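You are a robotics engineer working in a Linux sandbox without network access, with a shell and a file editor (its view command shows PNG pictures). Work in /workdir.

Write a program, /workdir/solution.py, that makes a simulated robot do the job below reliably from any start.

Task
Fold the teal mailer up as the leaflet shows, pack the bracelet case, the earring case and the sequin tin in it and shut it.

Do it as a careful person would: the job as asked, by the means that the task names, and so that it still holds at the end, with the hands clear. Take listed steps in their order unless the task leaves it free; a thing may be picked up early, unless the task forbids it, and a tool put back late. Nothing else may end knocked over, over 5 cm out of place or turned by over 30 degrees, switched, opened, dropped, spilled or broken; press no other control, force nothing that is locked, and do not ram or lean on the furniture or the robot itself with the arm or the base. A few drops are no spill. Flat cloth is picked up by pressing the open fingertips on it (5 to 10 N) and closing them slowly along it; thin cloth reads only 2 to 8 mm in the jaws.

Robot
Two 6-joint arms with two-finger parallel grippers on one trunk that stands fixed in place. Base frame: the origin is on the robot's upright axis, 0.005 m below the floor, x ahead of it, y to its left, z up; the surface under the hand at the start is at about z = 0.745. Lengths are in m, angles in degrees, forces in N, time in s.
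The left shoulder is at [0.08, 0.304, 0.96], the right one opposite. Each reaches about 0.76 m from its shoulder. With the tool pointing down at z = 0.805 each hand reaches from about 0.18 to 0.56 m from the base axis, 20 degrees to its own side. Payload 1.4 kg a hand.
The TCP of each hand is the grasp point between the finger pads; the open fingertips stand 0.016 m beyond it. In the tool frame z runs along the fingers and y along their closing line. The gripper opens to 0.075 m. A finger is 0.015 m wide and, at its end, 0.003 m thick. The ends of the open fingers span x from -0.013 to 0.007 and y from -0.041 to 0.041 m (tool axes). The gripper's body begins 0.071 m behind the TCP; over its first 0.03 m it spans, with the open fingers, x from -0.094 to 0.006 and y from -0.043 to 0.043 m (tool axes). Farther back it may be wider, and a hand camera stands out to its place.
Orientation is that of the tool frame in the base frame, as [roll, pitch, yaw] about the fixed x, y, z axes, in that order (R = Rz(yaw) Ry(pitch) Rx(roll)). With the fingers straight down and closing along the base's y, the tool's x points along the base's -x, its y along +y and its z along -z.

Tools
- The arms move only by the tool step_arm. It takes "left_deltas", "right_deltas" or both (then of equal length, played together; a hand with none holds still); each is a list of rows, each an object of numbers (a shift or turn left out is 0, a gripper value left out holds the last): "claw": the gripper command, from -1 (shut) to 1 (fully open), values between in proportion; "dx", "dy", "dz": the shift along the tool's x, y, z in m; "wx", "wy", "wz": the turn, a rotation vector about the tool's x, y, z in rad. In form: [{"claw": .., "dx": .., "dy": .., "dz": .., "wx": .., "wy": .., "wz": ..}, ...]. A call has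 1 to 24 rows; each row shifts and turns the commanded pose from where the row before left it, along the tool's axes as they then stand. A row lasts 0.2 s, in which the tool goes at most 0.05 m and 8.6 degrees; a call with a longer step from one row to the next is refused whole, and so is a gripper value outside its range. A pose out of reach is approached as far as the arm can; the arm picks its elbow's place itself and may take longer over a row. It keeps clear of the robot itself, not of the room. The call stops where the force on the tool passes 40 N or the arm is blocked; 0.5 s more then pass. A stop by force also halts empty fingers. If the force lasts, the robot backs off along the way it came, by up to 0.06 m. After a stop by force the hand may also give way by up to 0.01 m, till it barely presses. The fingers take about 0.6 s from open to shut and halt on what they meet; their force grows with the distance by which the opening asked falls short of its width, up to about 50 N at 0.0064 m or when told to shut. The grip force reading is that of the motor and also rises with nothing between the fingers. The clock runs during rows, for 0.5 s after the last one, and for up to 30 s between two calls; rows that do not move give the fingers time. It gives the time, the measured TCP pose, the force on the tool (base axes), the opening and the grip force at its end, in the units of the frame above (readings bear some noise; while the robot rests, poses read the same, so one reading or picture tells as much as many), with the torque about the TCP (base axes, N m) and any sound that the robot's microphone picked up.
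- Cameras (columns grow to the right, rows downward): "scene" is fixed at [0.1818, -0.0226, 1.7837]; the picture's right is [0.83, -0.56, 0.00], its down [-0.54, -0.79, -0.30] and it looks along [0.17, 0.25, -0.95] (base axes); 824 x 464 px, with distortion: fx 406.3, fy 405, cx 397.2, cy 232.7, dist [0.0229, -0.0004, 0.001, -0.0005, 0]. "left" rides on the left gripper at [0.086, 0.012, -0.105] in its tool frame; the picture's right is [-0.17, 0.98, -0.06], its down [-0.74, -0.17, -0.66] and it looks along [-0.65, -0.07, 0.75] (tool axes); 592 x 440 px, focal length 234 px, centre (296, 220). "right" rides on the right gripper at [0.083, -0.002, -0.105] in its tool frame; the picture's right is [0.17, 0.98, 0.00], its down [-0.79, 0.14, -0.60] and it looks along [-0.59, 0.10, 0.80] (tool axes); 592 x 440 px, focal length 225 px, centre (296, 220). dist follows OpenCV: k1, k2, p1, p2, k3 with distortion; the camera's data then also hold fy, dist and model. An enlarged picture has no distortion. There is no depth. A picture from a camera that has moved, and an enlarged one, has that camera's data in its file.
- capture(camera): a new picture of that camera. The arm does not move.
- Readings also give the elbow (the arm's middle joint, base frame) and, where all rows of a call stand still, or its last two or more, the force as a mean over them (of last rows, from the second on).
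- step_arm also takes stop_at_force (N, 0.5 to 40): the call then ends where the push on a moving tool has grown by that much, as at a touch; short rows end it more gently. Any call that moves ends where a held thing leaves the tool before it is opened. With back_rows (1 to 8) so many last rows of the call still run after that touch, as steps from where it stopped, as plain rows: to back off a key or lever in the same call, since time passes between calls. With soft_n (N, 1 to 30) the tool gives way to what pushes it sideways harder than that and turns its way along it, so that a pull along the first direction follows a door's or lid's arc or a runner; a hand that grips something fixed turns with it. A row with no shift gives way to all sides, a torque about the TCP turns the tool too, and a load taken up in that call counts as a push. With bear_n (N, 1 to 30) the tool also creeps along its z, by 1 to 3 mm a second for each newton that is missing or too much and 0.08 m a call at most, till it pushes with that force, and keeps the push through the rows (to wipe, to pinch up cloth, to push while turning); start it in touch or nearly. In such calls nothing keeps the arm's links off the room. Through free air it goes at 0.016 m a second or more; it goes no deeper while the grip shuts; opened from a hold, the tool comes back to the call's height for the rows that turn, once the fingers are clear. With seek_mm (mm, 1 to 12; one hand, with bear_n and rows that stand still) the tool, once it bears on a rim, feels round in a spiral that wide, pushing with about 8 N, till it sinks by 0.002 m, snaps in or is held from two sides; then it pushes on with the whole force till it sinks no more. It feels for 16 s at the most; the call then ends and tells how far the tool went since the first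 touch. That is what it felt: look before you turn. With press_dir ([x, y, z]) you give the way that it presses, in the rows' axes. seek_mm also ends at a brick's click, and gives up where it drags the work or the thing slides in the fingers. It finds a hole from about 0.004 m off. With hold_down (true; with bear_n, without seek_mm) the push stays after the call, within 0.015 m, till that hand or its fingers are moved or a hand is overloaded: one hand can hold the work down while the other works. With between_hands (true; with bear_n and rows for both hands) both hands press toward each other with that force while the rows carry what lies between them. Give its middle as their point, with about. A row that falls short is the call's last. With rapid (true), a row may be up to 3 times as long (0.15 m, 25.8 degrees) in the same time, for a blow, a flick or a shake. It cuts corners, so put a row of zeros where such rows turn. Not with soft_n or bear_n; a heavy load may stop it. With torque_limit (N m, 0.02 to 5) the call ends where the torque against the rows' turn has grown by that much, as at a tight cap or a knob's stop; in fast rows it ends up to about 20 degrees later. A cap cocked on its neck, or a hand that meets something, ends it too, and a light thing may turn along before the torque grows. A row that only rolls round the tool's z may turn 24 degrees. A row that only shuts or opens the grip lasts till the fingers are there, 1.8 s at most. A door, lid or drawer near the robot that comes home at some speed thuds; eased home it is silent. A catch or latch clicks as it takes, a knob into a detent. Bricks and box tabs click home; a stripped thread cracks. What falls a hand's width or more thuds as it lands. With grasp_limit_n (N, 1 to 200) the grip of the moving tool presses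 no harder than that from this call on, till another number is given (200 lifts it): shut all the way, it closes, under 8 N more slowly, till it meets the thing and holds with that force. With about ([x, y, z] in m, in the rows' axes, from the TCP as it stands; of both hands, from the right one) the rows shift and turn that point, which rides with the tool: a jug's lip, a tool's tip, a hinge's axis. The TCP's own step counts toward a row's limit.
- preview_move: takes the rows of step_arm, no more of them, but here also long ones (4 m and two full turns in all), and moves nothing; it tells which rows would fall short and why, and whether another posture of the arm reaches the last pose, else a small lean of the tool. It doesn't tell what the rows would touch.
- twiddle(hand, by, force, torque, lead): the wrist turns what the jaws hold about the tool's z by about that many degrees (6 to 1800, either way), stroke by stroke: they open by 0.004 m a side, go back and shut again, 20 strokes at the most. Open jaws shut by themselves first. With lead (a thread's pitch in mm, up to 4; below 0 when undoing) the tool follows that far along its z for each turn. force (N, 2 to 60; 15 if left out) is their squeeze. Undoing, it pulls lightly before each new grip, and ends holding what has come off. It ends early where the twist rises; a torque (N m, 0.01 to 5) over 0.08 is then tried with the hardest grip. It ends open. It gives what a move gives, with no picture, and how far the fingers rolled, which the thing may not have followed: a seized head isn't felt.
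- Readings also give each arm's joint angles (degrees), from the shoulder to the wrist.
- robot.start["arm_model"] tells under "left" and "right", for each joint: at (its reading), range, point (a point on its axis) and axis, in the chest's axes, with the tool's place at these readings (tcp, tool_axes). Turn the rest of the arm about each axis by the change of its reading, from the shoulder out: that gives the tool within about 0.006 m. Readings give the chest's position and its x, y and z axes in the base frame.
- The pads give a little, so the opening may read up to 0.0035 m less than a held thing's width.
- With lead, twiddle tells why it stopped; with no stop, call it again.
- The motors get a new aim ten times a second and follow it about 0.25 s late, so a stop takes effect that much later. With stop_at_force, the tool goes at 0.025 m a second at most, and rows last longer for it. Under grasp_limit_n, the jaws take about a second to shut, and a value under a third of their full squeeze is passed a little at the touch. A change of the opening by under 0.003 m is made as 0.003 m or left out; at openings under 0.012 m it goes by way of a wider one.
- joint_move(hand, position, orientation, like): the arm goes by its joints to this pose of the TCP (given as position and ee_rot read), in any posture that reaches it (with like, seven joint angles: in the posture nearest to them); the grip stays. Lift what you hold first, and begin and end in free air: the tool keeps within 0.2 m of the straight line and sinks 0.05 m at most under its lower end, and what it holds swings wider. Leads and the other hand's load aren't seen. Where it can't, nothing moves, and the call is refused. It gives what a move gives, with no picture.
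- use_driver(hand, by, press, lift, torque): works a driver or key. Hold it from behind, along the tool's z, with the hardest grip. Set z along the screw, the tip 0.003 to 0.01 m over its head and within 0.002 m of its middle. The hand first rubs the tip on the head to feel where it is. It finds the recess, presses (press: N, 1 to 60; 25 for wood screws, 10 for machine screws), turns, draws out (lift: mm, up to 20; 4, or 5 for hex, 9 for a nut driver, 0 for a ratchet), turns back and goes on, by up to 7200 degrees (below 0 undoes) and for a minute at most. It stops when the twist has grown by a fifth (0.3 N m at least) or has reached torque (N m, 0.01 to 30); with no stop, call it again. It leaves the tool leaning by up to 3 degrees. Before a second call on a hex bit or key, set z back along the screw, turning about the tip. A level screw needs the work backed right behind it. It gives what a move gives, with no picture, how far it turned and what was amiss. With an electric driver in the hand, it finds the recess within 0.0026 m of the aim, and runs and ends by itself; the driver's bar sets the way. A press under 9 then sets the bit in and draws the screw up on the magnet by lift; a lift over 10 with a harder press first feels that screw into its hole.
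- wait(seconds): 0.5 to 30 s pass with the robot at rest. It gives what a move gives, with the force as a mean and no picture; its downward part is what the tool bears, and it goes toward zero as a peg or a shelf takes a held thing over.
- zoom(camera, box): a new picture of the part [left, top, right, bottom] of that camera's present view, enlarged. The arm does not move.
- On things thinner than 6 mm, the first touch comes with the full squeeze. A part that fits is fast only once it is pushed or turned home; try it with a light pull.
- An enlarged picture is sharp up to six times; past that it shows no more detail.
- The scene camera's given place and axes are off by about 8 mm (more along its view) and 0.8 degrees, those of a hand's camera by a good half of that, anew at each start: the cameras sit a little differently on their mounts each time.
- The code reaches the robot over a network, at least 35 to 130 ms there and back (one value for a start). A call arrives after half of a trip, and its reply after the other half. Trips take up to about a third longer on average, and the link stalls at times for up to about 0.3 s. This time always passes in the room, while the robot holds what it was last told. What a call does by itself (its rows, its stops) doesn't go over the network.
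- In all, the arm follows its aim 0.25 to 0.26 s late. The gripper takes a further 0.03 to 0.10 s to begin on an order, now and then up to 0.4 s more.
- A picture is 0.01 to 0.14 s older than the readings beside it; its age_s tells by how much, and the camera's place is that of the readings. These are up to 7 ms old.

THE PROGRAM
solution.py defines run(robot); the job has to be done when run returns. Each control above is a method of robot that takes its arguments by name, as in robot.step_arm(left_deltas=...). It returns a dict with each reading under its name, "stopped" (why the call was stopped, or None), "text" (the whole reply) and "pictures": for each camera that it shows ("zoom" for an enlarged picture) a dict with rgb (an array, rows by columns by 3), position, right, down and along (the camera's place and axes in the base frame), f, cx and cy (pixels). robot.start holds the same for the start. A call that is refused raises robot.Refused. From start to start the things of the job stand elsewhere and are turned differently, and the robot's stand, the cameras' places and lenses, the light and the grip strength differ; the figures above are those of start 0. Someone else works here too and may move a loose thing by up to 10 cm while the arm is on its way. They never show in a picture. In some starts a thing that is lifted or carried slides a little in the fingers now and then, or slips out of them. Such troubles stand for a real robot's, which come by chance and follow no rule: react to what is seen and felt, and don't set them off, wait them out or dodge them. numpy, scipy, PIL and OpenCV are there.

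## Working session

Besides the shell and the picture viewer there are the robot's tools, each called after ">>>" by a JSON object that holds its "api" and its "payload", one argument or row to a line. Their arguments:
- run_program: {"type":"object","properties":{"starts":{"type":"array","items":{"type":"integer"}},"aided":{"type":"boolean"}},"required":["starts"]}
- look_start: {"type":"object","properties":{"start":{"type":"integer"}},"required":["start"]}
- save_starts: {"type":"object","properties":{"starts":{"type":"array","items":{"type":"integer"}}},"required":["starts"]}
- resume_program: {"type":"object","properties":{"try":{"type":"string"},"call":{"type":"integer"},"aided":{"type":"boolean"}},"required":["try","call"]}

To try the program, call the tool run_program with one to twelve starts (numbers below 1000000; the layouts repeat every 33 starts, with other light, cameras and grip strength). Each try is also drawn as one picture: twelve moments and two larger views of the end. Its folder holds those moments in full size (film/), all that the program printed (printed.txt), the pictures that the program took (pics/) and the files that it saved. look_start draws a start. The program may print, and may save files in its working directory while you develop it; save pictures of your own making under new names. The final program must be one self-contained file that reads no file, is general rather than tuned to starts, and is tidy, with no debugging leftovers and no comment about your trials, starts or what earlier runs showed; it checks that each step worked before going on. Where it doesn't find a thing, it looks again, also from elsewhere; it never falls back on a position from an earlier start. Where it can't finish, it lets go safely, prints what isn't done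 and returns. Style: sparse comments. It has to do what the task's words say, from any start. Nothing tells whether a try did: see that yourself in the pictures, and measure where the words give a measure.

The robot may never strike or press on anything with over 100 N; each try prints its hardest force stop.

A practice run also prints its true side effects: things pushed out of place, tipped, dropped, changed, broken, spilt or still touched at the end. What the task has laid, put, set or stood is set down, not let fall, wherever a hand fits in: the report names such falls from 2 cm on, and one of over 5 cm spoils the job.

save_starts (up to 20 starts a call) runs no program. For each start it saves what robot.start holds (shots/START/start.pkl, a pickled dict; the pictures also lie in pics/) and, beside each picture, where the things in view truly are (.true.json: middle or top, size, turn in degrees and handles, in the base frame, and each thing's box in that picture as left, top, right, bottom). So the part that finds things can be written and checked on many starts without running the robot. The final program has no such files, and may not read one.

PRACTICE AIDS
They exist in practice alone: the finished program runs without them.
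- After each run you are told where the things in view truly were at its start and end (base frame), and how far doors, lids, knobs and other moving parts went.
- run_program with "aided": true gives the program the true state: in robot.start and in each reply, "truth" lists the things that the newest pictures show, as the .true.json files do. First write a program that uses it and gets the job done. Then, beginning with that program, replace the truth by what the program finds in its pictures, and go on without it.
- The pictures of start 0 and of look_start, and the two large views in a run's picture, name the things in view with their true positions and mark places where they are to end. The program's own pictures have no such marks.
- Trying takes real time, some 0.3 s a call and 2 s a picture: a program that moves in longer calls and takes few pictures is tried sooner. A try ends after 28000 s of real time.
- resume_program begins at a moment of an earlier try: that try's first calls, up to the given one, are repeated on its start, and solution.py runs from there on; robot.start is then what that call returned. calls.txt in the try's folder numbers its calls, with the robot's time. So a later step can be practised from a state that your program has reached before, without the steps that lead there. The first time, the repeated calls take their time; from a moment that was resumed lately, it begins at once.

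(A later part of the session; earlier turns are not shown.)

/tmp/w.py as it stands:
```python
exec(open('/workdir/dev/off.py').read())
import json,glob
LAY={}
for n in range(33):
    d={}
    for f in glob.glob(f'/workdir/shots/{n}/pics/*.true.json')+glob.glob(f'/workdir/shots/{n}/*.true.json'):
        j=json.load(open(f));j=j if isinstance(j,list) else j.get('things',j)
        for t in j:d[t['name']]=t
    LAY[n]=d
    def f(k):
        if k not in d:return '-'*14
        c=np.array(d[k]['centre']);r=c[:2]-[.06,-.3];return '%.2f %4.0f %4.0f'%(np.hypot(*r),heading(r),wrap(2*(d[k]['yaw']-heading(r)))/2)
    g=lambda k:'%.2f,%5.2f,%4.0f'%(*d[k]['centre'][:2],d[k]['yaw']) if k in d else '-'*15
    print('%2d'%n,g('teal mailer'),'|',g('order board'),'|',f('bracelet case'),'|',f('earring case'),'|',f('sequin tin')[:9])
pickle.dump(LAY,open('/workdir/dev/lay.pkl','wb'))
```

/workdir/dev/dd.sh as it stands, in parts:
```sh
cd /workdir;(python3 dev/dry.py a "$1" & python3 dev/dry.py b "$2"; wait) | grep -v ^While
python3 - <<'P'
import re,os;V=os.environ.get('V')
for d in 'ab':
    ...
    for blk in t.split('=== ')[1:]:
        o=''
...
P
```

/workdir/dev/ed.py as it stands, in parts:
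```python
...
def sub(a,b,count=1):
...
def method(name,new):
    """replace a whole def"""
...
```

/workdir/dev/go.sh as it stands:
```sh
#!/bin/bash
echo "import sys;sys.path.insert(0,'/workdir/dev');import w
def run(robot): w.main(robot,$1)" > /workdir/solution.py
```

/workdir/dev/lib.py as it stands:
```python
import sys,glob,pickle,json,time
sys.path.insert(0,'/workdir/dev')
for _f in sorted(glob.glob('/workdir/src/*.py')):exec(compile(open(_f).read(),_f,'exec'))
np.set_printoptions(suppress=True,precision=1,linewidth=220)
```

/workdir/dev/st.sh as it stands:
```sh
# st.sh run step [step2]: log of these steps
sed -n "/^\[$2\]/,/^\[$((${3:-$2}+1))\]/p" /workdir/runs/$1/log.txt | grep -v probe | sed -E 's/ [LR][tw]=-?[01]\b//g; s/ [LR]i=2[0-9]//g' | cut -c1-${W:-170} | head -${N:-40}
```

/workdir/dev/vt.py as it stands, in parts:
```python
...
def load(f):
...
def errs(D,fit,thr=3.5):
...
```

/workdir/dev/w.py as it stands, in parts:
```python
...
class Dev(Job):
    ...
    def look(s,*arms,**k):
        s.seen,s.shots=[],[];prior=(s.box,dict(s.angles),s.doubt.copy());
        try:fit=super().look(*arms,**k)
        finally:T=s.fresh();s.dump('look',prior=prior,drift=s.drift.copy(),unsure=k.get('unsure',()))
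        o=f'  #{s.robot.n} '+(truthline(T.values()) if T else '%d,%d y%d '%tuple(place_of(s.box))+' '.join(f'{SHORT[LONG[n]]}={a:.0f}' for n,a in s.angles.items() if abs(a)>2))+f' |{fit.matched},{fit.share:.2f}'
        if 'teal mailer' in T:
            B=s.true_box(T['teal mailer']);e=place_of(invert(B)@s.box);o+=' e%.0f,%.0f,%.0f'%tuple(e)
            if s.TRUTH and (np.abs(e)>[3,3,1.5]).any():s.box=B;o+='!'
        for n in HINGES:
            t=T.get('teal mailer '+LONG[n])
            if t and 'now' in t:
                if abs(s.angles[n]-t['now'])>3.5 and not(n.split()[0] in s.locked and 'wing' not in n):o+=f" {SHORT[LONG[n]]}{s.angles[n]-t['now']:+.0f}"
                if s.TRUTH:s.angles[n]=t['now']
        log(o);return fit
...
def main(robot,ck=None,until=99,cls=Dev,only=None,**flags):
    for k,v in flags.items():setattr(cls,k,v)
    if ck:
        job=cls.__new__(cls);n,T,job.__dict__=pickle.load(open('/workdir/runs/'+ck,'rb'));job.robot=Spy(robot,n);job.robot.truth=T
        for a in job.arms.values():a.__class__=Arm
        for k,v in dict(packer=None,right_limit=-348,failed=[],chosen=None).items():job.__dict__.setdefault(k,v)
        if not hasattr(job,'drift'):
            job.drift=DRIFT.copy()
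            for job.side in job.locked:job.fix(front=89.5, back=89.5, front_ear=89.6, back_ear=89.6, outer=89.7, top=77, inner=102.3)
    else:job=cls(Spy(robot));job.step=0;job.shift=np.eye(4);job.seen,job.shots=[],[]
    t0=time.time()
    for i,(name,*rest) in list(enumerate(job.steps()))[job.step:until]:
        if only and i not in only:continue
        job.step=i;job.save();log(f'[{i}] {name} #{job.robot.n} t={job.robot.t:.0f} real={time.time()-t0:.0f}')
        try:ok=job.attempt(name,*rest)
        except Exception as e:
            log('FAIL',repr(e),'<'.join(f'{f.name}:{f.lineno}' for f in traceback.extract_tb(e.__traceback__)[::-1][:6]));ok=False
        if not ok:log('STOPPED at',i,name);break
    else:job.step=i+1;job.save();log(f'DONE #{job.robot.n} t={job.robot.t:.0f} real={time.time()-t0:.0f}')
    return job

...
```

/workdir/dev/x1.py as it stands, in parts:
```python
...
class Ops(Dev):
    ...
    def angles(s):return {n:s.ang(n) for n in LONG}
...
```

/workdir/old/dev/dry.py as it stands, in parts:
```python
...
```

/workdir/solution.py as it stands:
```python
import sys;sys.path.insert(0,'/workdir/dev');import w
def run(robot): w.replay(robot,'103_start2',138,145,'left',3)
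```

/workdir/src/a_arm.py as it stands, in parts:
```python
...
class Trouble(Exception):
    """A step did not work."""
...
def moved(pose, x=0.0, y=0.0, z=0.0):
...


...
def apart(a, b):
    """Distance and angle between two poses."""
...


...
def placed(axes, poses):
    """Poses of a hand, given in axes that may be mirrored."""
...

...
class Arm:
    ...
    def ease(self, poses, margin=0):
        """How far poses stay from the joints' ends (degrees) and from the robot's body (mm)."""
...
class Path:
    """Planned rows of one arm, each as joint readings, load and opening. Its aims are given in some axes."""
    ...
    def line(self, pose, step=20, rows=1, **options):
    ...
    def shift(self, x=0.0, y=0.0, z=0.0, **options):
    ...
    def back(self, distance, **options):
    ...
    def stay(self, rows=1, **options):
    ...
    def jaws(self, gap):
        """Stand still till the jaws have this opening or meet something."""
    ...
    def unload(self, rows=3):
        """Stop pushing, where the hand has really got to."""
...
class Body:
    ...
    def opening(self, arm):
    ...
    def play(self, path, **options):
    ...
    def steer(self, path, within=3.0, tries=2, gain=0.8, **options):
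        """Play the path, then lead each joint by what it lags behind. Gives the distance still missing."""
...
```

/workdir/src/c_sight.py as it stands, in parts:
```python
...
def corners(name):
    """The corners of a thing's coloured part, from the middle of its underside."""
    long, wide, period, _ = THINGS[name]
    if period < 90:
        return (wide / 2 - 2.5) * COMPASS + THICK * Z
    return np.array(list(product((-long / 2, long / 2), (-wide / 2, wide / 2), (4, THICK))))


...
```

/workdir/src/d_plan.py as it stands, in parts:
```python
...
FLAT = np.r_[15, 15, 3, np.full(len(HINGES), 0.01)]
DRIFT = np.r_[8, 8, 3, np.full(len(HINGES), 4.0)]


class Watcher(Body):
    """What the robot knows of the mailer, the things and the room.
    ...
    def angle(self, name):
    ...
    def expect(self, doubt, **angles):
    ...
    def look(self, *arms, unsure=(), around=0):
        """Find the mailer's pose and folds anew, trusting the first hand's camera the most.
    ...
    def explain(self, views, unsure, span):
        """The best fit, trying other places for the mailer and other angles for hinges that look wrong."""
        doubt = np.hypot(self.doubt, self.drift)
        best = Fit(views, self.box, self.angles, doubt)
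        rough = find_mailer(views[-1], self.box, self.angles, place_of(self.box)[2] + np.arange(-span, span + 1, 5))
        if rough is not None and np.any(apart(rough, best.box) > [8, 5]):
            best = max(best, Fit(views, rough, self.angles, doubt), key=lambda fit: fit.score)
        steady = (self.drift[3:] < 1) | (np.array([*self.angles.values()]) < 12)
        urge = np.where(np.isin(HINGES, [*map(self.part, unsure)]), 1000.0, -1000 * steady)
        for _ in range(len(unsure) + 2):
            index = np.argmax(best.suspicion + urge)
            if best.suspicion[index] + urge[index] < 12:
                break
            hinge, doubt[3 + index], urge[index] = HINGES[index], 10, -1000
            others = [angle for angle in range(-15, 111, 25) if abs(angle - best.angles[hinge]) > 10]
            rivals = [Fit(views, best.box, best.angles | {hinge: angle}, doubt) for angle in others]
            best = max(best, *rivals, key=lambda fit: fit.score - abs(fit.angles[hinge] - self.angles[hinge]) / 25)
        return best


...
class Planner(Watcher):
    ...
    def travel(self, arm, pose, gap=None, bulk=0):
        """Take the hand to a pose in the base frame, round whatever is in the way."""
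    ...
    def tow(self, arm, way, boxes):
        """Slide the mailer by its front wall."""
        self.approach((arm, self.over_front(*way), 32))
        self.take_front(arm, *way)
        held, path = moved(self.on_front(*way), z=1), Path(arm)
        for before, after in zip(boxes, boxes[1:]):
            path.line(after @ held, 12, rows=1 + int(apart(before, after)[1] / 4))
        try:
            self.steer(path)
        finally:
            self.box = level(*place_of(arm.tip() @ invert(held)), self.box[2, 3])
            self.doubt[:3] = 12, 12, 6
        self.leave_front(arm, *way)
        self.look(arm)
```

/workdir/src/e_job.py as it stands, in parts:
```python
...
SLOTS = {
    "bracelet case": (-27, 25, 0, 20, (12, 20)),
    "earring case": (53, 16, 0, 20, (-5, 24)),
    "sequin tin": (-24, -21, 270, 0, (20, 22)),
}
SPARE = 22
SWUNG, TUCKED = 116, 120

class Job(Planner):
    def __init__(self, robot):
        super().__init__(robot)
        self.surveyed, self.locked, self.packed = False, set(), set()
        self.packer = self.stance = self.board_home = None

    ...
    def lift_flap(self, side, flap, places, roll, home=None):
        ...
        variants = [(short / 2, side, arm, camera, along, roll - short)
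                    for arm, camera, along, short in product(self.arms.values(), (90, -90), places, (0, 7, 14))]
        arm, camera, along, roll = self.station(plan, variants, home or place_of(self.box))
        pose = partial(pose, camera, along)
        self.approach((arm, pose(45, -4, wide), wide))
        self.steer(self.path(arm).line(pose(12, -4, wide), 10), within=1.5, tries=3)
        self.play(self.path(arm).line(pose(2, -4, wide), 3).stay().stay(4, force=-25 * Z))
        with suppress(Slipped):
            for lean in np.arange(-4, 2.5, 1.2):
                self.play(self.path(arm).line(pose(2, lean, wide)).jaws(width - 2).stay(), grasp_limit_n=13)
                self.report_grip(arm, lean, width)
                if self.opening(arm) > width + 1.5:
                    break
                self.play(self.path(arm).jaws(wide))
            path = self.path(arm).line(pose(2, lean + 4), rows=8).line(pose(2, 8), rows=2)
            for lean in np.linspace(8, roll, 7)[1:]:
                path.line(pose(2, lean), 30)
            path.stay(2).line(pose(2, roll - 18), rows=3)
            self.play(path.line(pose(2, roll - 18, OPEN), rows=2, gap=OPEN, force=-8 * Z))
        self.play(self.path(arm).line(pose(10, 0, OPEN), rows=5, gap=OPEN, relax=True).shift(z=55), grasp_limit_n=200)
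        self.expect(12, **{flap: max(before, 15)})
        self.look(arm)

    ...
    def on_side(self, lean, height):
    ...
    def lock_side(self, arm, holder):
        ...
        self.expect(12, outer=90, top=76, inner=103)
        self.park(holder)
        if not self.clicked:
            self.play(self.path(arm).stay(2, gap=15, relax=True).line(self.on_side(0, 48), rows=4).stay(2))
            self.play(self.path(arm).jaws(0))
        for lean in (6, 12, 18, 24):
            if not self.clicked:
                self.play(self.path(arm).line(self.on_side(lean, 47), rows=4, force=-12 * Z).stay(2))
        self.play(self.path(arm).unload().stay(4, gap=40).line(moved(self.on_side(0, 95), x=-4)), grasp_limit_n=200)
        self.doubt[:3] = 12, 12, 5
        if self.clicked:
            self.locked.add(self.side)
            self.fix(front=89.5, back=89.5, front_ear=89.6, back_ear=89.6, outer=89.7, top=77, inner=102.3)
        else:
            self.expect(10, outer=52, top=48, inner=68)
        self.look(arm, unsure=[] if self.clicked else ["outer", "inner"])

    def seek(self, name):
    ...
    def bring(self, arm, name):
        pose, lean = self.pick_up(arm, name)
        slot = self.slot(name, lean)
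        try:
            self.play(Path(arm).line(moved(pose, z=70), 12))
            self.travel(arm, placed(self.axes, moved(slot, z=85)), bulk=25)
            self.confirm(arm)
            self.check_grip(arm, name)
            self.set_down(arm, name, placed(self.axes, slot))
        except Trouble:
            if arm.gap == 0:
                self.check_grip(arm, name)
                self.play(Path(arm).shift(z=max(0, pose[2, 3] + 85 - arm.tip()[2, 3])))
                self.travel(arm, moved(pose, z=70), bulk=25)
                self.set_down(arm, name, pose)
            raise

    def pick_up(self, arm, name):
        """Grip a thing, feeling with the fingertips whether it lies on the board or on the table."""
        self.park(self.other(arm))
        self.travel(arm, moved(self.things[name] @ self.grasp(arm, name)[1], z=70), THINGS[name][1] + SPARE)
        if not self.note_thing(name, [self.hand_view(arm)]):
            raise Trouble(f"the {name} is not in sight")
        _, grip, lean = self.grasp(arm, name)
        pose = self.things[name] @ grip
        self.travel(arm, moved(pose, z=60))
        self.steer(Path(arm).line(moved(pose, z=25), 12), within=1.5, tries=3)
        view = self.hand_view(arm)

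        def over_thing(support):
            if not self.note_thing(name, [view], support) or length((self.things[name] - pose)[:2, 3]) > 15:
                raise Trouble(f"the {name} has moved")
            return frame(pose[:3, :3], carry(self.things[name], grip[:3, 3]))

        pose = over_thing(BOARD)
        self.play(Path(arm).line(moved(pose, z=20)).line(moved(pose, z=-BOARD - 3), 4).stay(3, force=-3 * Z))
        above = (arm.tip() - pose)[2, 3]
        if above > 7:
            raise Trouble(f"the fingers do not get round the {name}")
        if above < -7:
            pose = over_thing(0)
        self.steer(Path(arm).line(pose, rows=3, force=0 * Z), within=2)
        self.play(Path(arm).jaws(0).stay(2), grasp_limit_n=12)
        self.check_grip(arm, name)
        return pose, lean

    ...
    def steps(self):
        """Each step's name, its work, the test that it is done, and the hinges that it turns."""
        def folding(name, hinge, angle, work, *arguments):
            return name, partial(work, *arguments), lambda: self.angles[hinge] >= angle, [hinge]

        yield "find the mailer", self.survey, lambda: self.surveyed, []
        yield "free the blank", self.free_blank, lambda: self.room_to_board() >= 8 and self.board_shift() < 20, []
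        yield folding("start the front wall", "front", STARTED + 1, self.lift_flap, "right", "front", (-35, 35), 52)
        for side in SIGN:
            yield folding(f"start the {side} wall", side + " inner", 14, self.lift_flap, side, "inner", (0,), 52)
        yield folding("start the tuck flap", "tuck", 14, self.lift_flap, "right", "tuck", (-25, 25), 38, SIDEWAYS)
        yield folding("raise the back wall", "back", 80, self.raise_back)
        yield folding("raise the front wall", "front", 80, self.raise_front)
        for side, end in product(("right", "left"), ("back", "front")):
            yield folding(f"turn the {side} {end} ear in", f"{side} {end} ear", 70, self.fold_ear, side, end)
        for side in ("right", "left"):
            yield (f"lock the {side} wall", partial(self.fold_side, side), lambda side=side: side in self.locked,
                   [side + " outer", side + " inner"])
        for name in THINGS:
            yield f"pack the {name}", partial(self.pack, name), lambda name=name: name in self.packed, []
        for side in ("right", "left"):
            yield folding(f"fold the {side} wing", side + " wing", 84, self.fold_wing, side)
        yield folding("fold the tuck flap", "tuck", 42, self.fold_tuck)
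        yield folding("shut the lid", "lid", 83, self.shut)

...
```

```bash
cd /workdir && cat > /tmp/e.py <<'E'
import sys;sys.path.insert(0,'dev')
from ed import *
# packing
sub('''    "bracelet case": (-27, 25, 0, 20, (12, 20)),
    "earring case": (53, 16, 0, 20, (-5, 24)),
    "sequin tin": (-24, -21, 270, 0, (20, 22)),''','''    "bracelet case": (0, 30, 0, 20, (8, 24)),
    "earring case": (31, -20, 270, 0, (12, 22)),
    "sequin tin": (-32, -20, 270, 0, (12, 22)),''')
sub('''        return (wide / 2 - 2.5) * COMPASS + THICK * Z''','''        return np.vstack([(wide / 2 - 2.5) * COMPASS + THICK * Z, (wide / 2 - 0.5) * COMPASS + 10 * Z])''')
sub('''            self.travel(arm, placed(self.axes, moved(slot, z=85)), bulk=25)''','''            self.travel(arm, placed(self.axes, moved(slot, y=-6, z=85)), bulk=25)''')
sub('''            self.set_down(arm, name, placed(self.axes, slot))''','''            self.set_down(arm, name, placed(self.axes, moved(slot, y=-6)), placed(self.axes, slot))''')
sub('''                self.set_down(arm, name, pose)''','''                self.set_down(arm, name, pose, pose)''')
method('set_down','''
    def set_down(self, arm, name, landing, end):
        self.steer(Path(arm).line(moved(landing, z=70)), within=1.5)
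        self.steer(Path(arm).line(moved(landing, z=20), 10), within=1.5)
        self.play(Path(arm).line(landing, 4).line(end, 3).stay(2))
        self.play(Path(arm).jaws(THINGS[name][1] + 8))
        self.play(Path(arm).back(14, step=5).shift(z=75, step=12), grasp_limit_n=200)
''')
sub('''        if above < -7:
            pose = over_thing(0)
''','''        pose = over_thing(np.clip(BOARD + above + 2.5, -2, BOARD + 4))
''')
# flap
sub('''            for lean in np.arange(-4, 2.5, 1.2):''','''            for lean in np.arange(-4, 6, 1.2):''')
sub('''                if self.opening(arm) > width + 1.5:
                    break
                self.play(self.path(arm).jaws(wide))
            path = self.path(arm).line(pose(2, lean + 4), rows=8).line(pose(2, 8), rows=2)
            for lean in np.linspace(8, roll, 7)[1:]:''','''                if self.opening(arm) > width + 1.5 or before > 8:
                    break
                self.play(self.path(arm).jaws(wide))
            else:
                raise Trouble("the fingers do not catch the flap")
            path = self.path(arm).line(pose(2, lean + 4), rows=8).line(pose(2, max(8, lean + 5)), rows=2)
            for lean in np.linspace(8, roll, 7)[1:]:''')
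# tow
sub('''        for before, after in zip(boxes, boxes[1:]):
            path.line(after @ held, 12, rows=1 + int(apart(before, after)[1] / 4))
        try:''','''        for before, after in zip(boxes, boxes[1:]):
            path.line(after @ held, 12, rows=1 + int(apart(before, after)[1] / 4))
        # A wall that springs back far pushes the mailer away as the jaws open.
        beyond = boxes[-1] @ moved(held, y=-10)
        if self.front_slope < 90 and arm.ease(beyond) > 0:
            path.line(beyond)
        try:''')
# lock
sub('''        self.play(self.path(arm).unload().stay(4, gap=40).line(moved(self.on_side(0, 95), x=-4)), grasp_limit_n=200)
        self.doubt[:3] = 12, 12, 5
        if self.clicked:
            self.locked.add(self.side)
            self.fix(front=89.5, back=89.5, front_ear=89.6, back_ear=89.6, outer=89.7, top=77, inner=102.3)
        else:
            self.expect(10, outer=52, top=48, inner=68)
        self.look(arm, unsure=[] if self.clicked else ["outer", "inner"])
''','''        path = self.path(arm).unload().stay(4, gap=48)
        self.play(path.shift(z=95 - path.pose[2, 3], step=14), grasp_limit_n=200)
        self.doubt[:3] = 12, 12, 5
        self.expect(3, front=89.5, back=89.5, front_ear=89.6, back_ear=89.6)
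        self.expect(1, **LOCKED)
        self.look(arm, unsure=["outer"])
        if self.clicked and self.angle("outer") > 82:
            self.locked.add(self.side)
            self.fix(front=89.5, back=89.5, front_ear=89.6, back_ear=89.6, **LOCKED)
''')
E
python3 /tmp/e.py; N=14 bash dev/st.sh 103_start1 12; N=30 bash dev/st.sh 103_start0 12 13; cat dev/vx.py
```

```text
[12] lock the right wall #400 t=764 real=1078
  station 25>6 L373,223,-63
  #404 389,182,744 y-73 B=79 F=85 L=-10 Lbe=81 Lfe=83 Rbe=83 Rfe=82 |485,0.96 e0,-2,-1 Lt-5 Li+4 Rbe+4
  #413 374,220,744 y-64 B=79 F=87 L=-10 Lbe=81 Lfe=83 Rbe=83 Rfe=82 |486,0.88 e-1,-2,-0 Lt-5 Li+5 Rbe+5
  station 2 r 32
  #420 374,220,744 y-64 F=87 Lbe=81 Lfe=83 Rbe=83 Rfe=82 |680,0.92 e-1,-1,-0 Lt-5 Rbe+5
  #445 377,222,744 y-63 F=90 Lbe=81 Lfe=83 Rbe=83 Rfe=86 Ri=19 Ro=43 |597,0.97 e2,1,-0 Lt-4
  #461 378,222,744 y-63 B=79 F=89 Lbe=81 Lfe=83 Rbe=83 Rfe=85 Ri=14 Ro=40 Rt=46 |542,0.94 e-2,-0,-0 Rt+8 Ri-6
  #476 !! heard: click, click
  #479 373,234,744 y-61 B=84 F=86 L=-10 Lfe=82 Rbe=84 Rfe=84 Ri=70 Ro=52 Rt=45 T=18 |371,0.64 e5,-2,-1 B+5 L-8
[13] lock the left wall #479 t=901 real=1359
[12] lock the right wall #386 t=737 real=1023
  station 272>45 L339,243,-60
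  #390 355,272,746 y-80 B=82 F=86 L=-7 Lbe=83 Lfe=81 Rbe=84 Rfe=83 |491,0.97 e-1,-1,0 Lt-4
  #398 341,239,746 y-61 B=81 F=88 L=-7 Lbe=83 Lfe=81 Rbe=84 Rfe=83 |440,0.97 e-1,-1,-0 Lt-4
  station 35 r 32
    crowd,strain,risk [ 0  0 31]  r: room-1@[2, 14] l:
  #405 341,239,746 y-61 F=88 L=-7 Lbe=83 Lfe=81 Rbe=84 Rfe=83 |777,0.94 e-2,2,-0 Lt-4 Rt-5
  #431 344,242,746 y-60 F=89 Lbe=83 Lfe=81 Rbe=84 Rfe=85 Ro=42 |662,0.94 e-1,5,-0 Lt-4
  #447 345,243,746 y-60 F=89 Lbe=83 Lfe=81 Rbe=84 Rfe=85 Ri=17 Ro=41 Rt=44 |557,0.90 e0,4,0 Lt-4 Rt+7 Ri-10
  #462 !! heard: click, click
  #465 344,255,746 y-59 B=84 F=90 L=-7 Rbe=84 Rfe=87 Ri=66 Ro=52 Rt=45 T=17 |561,0.83 e1,3,0 B+6 L-10 T+5
[13] lock the left wall #465 t=886 real=1340
  station 3071>5 L379,189,-84
  #469 344,255,746 y-59 B=84 F=90 L=-7 Lbe=83 Lfe=81 Rbe=84 Rfe=87 Ri=66 |355,0.81 e-1,1,0 B+6 L-9 Lt-5
  #477 380,183,746 y-85 B=83 F=87 L=-7 Lbe=83 Lfe=81 Rbe=84 Rfe=85 Ri=66 |371,0.85 e-2,-2,-0 B+6 L-10 Lw-4 Lt-5
  station 0 l 20
  #482 380,183,746 y-85 F=87 Lbe=83 Lfe=81 Rbe=84 Rfe=85 Ri=66 Ro=51 Rt=45 |638,0.79 e1,-0,0 Lw-4 Lt-6
  #509 382,184,746 y-85 F=88 Lbe=84 Lfe=85 Li=18 Lo=42 Rbe=84 Rfe=85 Ri=66 Ro=47 Rt=45 |604,0.92 e-3,0,0
  #525 383,185,746 y-85 F=88 Lbe=84 Lfe=83 Li=18 Lo=37 Lt=44 Rbe=84 Rfe=85 Ri=66 Ro=47 Rt=45 |587,0.89 e-2,1,-0 Lt+5 Li-5
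  #539 !! heard: click, click
  #542 384,185,746 y-85 B=88 F=88 L=-7 Lbe=90 Lfe=90 Li=95 Lo=90 Lt=84 Rfe=85 T=17 |648,0.81 e-3,-1,0 L-4
[14] pack the bracelet case #542 t=1021 real=1629
"""vx.py run:n ...: redo explain() on saved looks"""
exec(open('/workdir/dev/vt.py').read().split("if __name__")[0])
for a in sys.argv[1:]:
    D=load(a);J=Job.__new__(Job);J.box,J.angles,J.doubt=D['prior'];J.drift=D['drift'];J.side=D['side'];t=time.time()
    f=J.explain(D['views'],D['unsure'],40);print(a,errs(D,f),'B%.0f'%f.angles['back'],'sus %.0f %s'%(f.suspicion.max(),HINGES[f.suspicion.argmax()]),'%.1fs'%(time.time()-t))
draw(D,f)
```

```bash
cd /workdir && cat > /tmp/e.py <<'E'
import sys;sys.path.insert(0,'dev')
from ed import *
sub('''            hinge, doubt[3 + index], urge[index] = HINGES[index], 10, -1000
            others = [angle for angle in range(-15, 111, 25) if abs(angle - best.angles[hinge]) > 10]
            rivals = [Fit(views, best.box, best.angles | {hinge: angle}, doubt) for angle in others]
''','''            hinge, urge[index] = HINGES[index], -1000
            states = [[angle] for angle in range(-15, 111, 25) if abs(angle - best.angles[hinge]) > 10]
            if hinge.endswith("outer"):
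                states = WALL_STATES
            doubt[3 + index:3 + index + len(states[0])] = 10
            rivals = [Fit(views, best.box, best.angles | dict(zip(HINGES[index:], state)), doubt) for state in states]
''')
sub('''DRIFT = np.r_[8, 8, 3, np.full(len(HINGES), 4.0)]
''','''DRIFT = np.r_[8, 8, 3, np.full(len(HINGES), 4.0)]
# The angles at which a side's outer wall, top and inner wall come to rest on their way to being locked.
WALL_STATES = [(0, 0, 22), (42, 0, 18), (40, 45, 16), (45, 45, 42), (51, 45, 68), (89.7, 77, 102.3)]
''')
sub('''        self.expect(3, front=89.5, back=89.5, front_ear=89.6, back_ear=89.6)
        self.expect(1, **LOCKED)
        self.look(arm, unsure=["outer"])
        if self.clicked and self.angle("outer") > 82:
            self.locked.add(self.side)
            self.fix(front=89.5, back=89.5, front_ear=89.6, back_ear=89.6, **LOCKED)
''','''        self.expect(1, **LOCKED)
        if self.clicked:
            self.latched.add(self.side)
        self.look(arm, unsure=["outer"])
        if self.locked(self.side):
            self.fix(**LOCKED)

    def locked(self, side):
        return side in self.latched and self.angles[side + " outer"] > 80
''')
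sub('''SPARE = 22
''','''LOCKED = dict(front=89.5, back=89.5, front_ear=89.6, back_ear=89.6, outer=89.7, top=77, inner=102.3)
SPARE = 22
''')
sub("self.surveyed, self.locked, self.packed","self.surveyed, self.latched, self.packed")
sub('''            yield (f"lock the {side} wall", partial(self.fold_side, side), lambda side=side: side in self.locked,
                   [side + " outer", side + " inner"])''','''            yield f"lock the {side} wall", partial(self.fold_side, side), partial(self.locked, side), [side + " outer"]''')
sub("n.split()[0] in s.locked and","n.split()[0] in s.latched and s.locked(n.split()[0]) and")
sub('''        if not hasattr(job,'drift'):
            job.drift=DRIFT.copy()
            for job.side in job.locked:job.fix(front=89.5, back=89.5, front_ear=89.6, back_ear=89.6, outer=89.7, top=77, inner=102.3)
''','''        if 'locked' in job.__dict__:job.latched=job.__dict__.pop('locked')
''')
E
python3 /tmp/e.py; cat > /tmp/t3.py <<'E'
exec(open('/workdir/dev/vt.py').read().split("if __name__")[0])
for a in sys.argv[1:]:
    D=load(a);J=Job.__new__(Job);J.box,J.angles,J.doubt=D['prior'];J.drift=DRIFT;J.side=D['side'];t=time.time()
    f=J.explain(D['views'],['outer'],40);print(a,errs(D,f),[round(f.angles[J.side+k]) for k in(' outer',' top',' inner')],'%.1fs'%(time.time()-t))
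E
python3 /tmp/t3.py 103_start1:479 103_start0:465 103_start0:542;  python3 dev/s.py 103
```

```text
103_start1:479 599,0.92 Rfe84+7(2.5) Rbe84+4(2.3) Rt45-7(4.5) Ri70+5(4.4) [53, 39, 75] 2.9s
103_start0:465 684,0.92 Rbe84+5(4.0) [51, 44, 68] 3.1s
103_start0:542 661,0.81 Lt84-10(8.4) Rfe85+5(3.9) [89, 74, 97] 3.6s
103_start0: [2]24 [3]> 23 [4]22 [5]> 17 [6]> > > lean6 lean5 lean6 lean6 lean6 lean7 90 [7]> 89 [8]> 84 [9]> > 83 [10]> 84 [11]81 [12]> clk 45 [13]> clk 84 [14][24 26 10 ] [15][-55 15 10 ] [16][ 22 -18 10 ] [17]> 99 [18]94 [19]50 [20]DONE #746 t=1413 real=2200 91 

103_start1: [2]20 32 [3]24 [4]24 [5]> > > 17 [6]> lean5 lean6 lean6 lean5 lean8 88 [7]> 86 [8]> 83 [9]> 82 [10]> 81 [11]83 [12]> clk 45 [13]> clk 79 [14][22 27 10 ] [15][-61 16 10] [16][ 21 -13 10 ] [17]> (stopped in row 8 (right hand): the held) !Slippedstopped in row 8 (right hand): held thing l@travel<park! > 102 [18]94 [19]42 > 60 [20]DONE #820 t=1530 real=2330 80 

103_start2: [2]16 !stopped in row 18 (left hand): force on tool passe@lift_flap! 26 [3]> !stopped in row 17 (left hand): force on tool passe@lift_flap! > > > 23 [4]> 24 [5]> > 18 [6]> lean9 lean4 lean4 89 [7]> 84 [8]> 82 [9]82 [10]> 82 [11]80 [12](stopped in row 10 (right hand): the hel) !Slippedstopped in row 10 (right hand): held thing @lock_side<fold_side! > clk 76 [13]clk 80 [14][-32 31 10 ] [15][50 18 10 ] [16]> [-27 -5 18 ] tilt 27 [17]94 [18]93 [19]64 [20]DONE #844 t=1512 real=2303 85 

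103_start3: [2]14 > 20 24 [3]23 [4]23 [5]> > 18 [6]> lean8 89 [7]> 90 [8]> 83 [9]> 84 [10]> 83 [11]84 [12]> clk 78 [13]> clk 79 [14]> [-29 26 10 ] [15][48 20 10 ] [16]> [-24 -4 20 ] tilt 31 [17]> 94 [18]94 [19]58 [20]DONE #770 t=1500 real=2240 91 
```

```bash
cd /workdir && bash dev/go.sh "STOP=False" && V=0 timeout 500 bash dev/dd.sh "[1]" "[3]" 2>&1 | tail -8 | cut -c1-400
```

```text
start 1  [0] box [364 125 -90] [2] 22>12 L371,209,-90 FAIL Trouble(the fingers do not catch the flap) lift_flap:175<attempt:776<attempt:779<attempt:89<main:111 

start 3  [0] box [ 441 228 -104] [2] 18>16 L425,264,-104 FAIL Trouble(the fingers do not catch the flap) lift_flap:175<attempt:776<attempt:779<attempt:89<main:111 
```

```bash
cd /workdir && cat dev/dd.sh; grep -n "opening\|gap" dev/dry.py
```

```text
cd /workdir;(python3 dev/dry.py a "$1" & python3 dev/dry.py b "$2"; wait) | grep -v ^While
python3 - <<'P'
import re,os;V=os.environ.get('V')
for d in 'ab':
    t=open(f'/tmp/dry{d}/log.txt').read().replace("'","").replace(', ',',').replace('left','L').replace('right','R')
    for blk in t.split('=== ')[1:]:
        o=''
        for st in re.split(r'\n(?=\[\d+\])',blk):
            L=st.split('\n');x=[]
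            for l in L[1:]:
                l=' '.join(l.split())
                if l.startswith('station'):
                    if '>' in l:
                        if V or int(l.split()[1].split('>')[1])>20:x.append(l[8:])
                    elif int(l.split()[1])>15:x.append(l[8:])
                elif l.startswith('travel'):
                    v=[int(k) for k in re.findall(r'-?\d+',l)]
                    if min(v)<-6:x.append(f'T{l[7]}{min(v)}@{v.index(min(v))}/{len(v)-1}')
                elif l and not l.startswith(('STOP','DONE')):x.append(l.replace('crowd,strain,risk',''))
            if x or not o:o+=(L[0].split()[0] if o else L[0])+' '+' '.join(x)+' '
        print(o+'\n')
P
17:    def opening(s,a):return 45 if 14<=s.step<=16 and a is s.packer and s.picking else 2.6 if a.gap==0 else a.gap
36:    def travel(s,arm,pose,gap=None,bulk=0):
37:        s.Q=[];super().travel(arm,pose,gap,bulk);h=np.sqrt(s.hazard(arm,np.array(s.Q),cKDTree(carry(s.box,skin(s.angles))),bulk))
63:    def travel(s,arm,pose,gap=None,bulk=0):arm.q=arm.goal=arm.solve(pose);arm.command=arm.chain(arm.q)[0]
```

```bash
cd /workdir && sed -i 's/else 2.6 if a.gap==0 else a.gap$/else 2.6 if a.gap==0 else a.gap+5*(2<=s.step<6)/' dev/dry.py && timeout 550 bash dev/dd.sh "[1]" "[3]" 2>&1 | tail -8 | cut -c1-400; rm -rf old/src_106; cp -r src old/src_106
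```

```text
start 1  [0] box [364 125 -90] [14] grasp l 0,16 [15] grasp l 0,16 [16] grasp l 0,24 

start 3  [0] box [ 441 228 -104] [14] grasp r 0,16 [15] grasp r 0,16 [16] grasp r 0,16 
```

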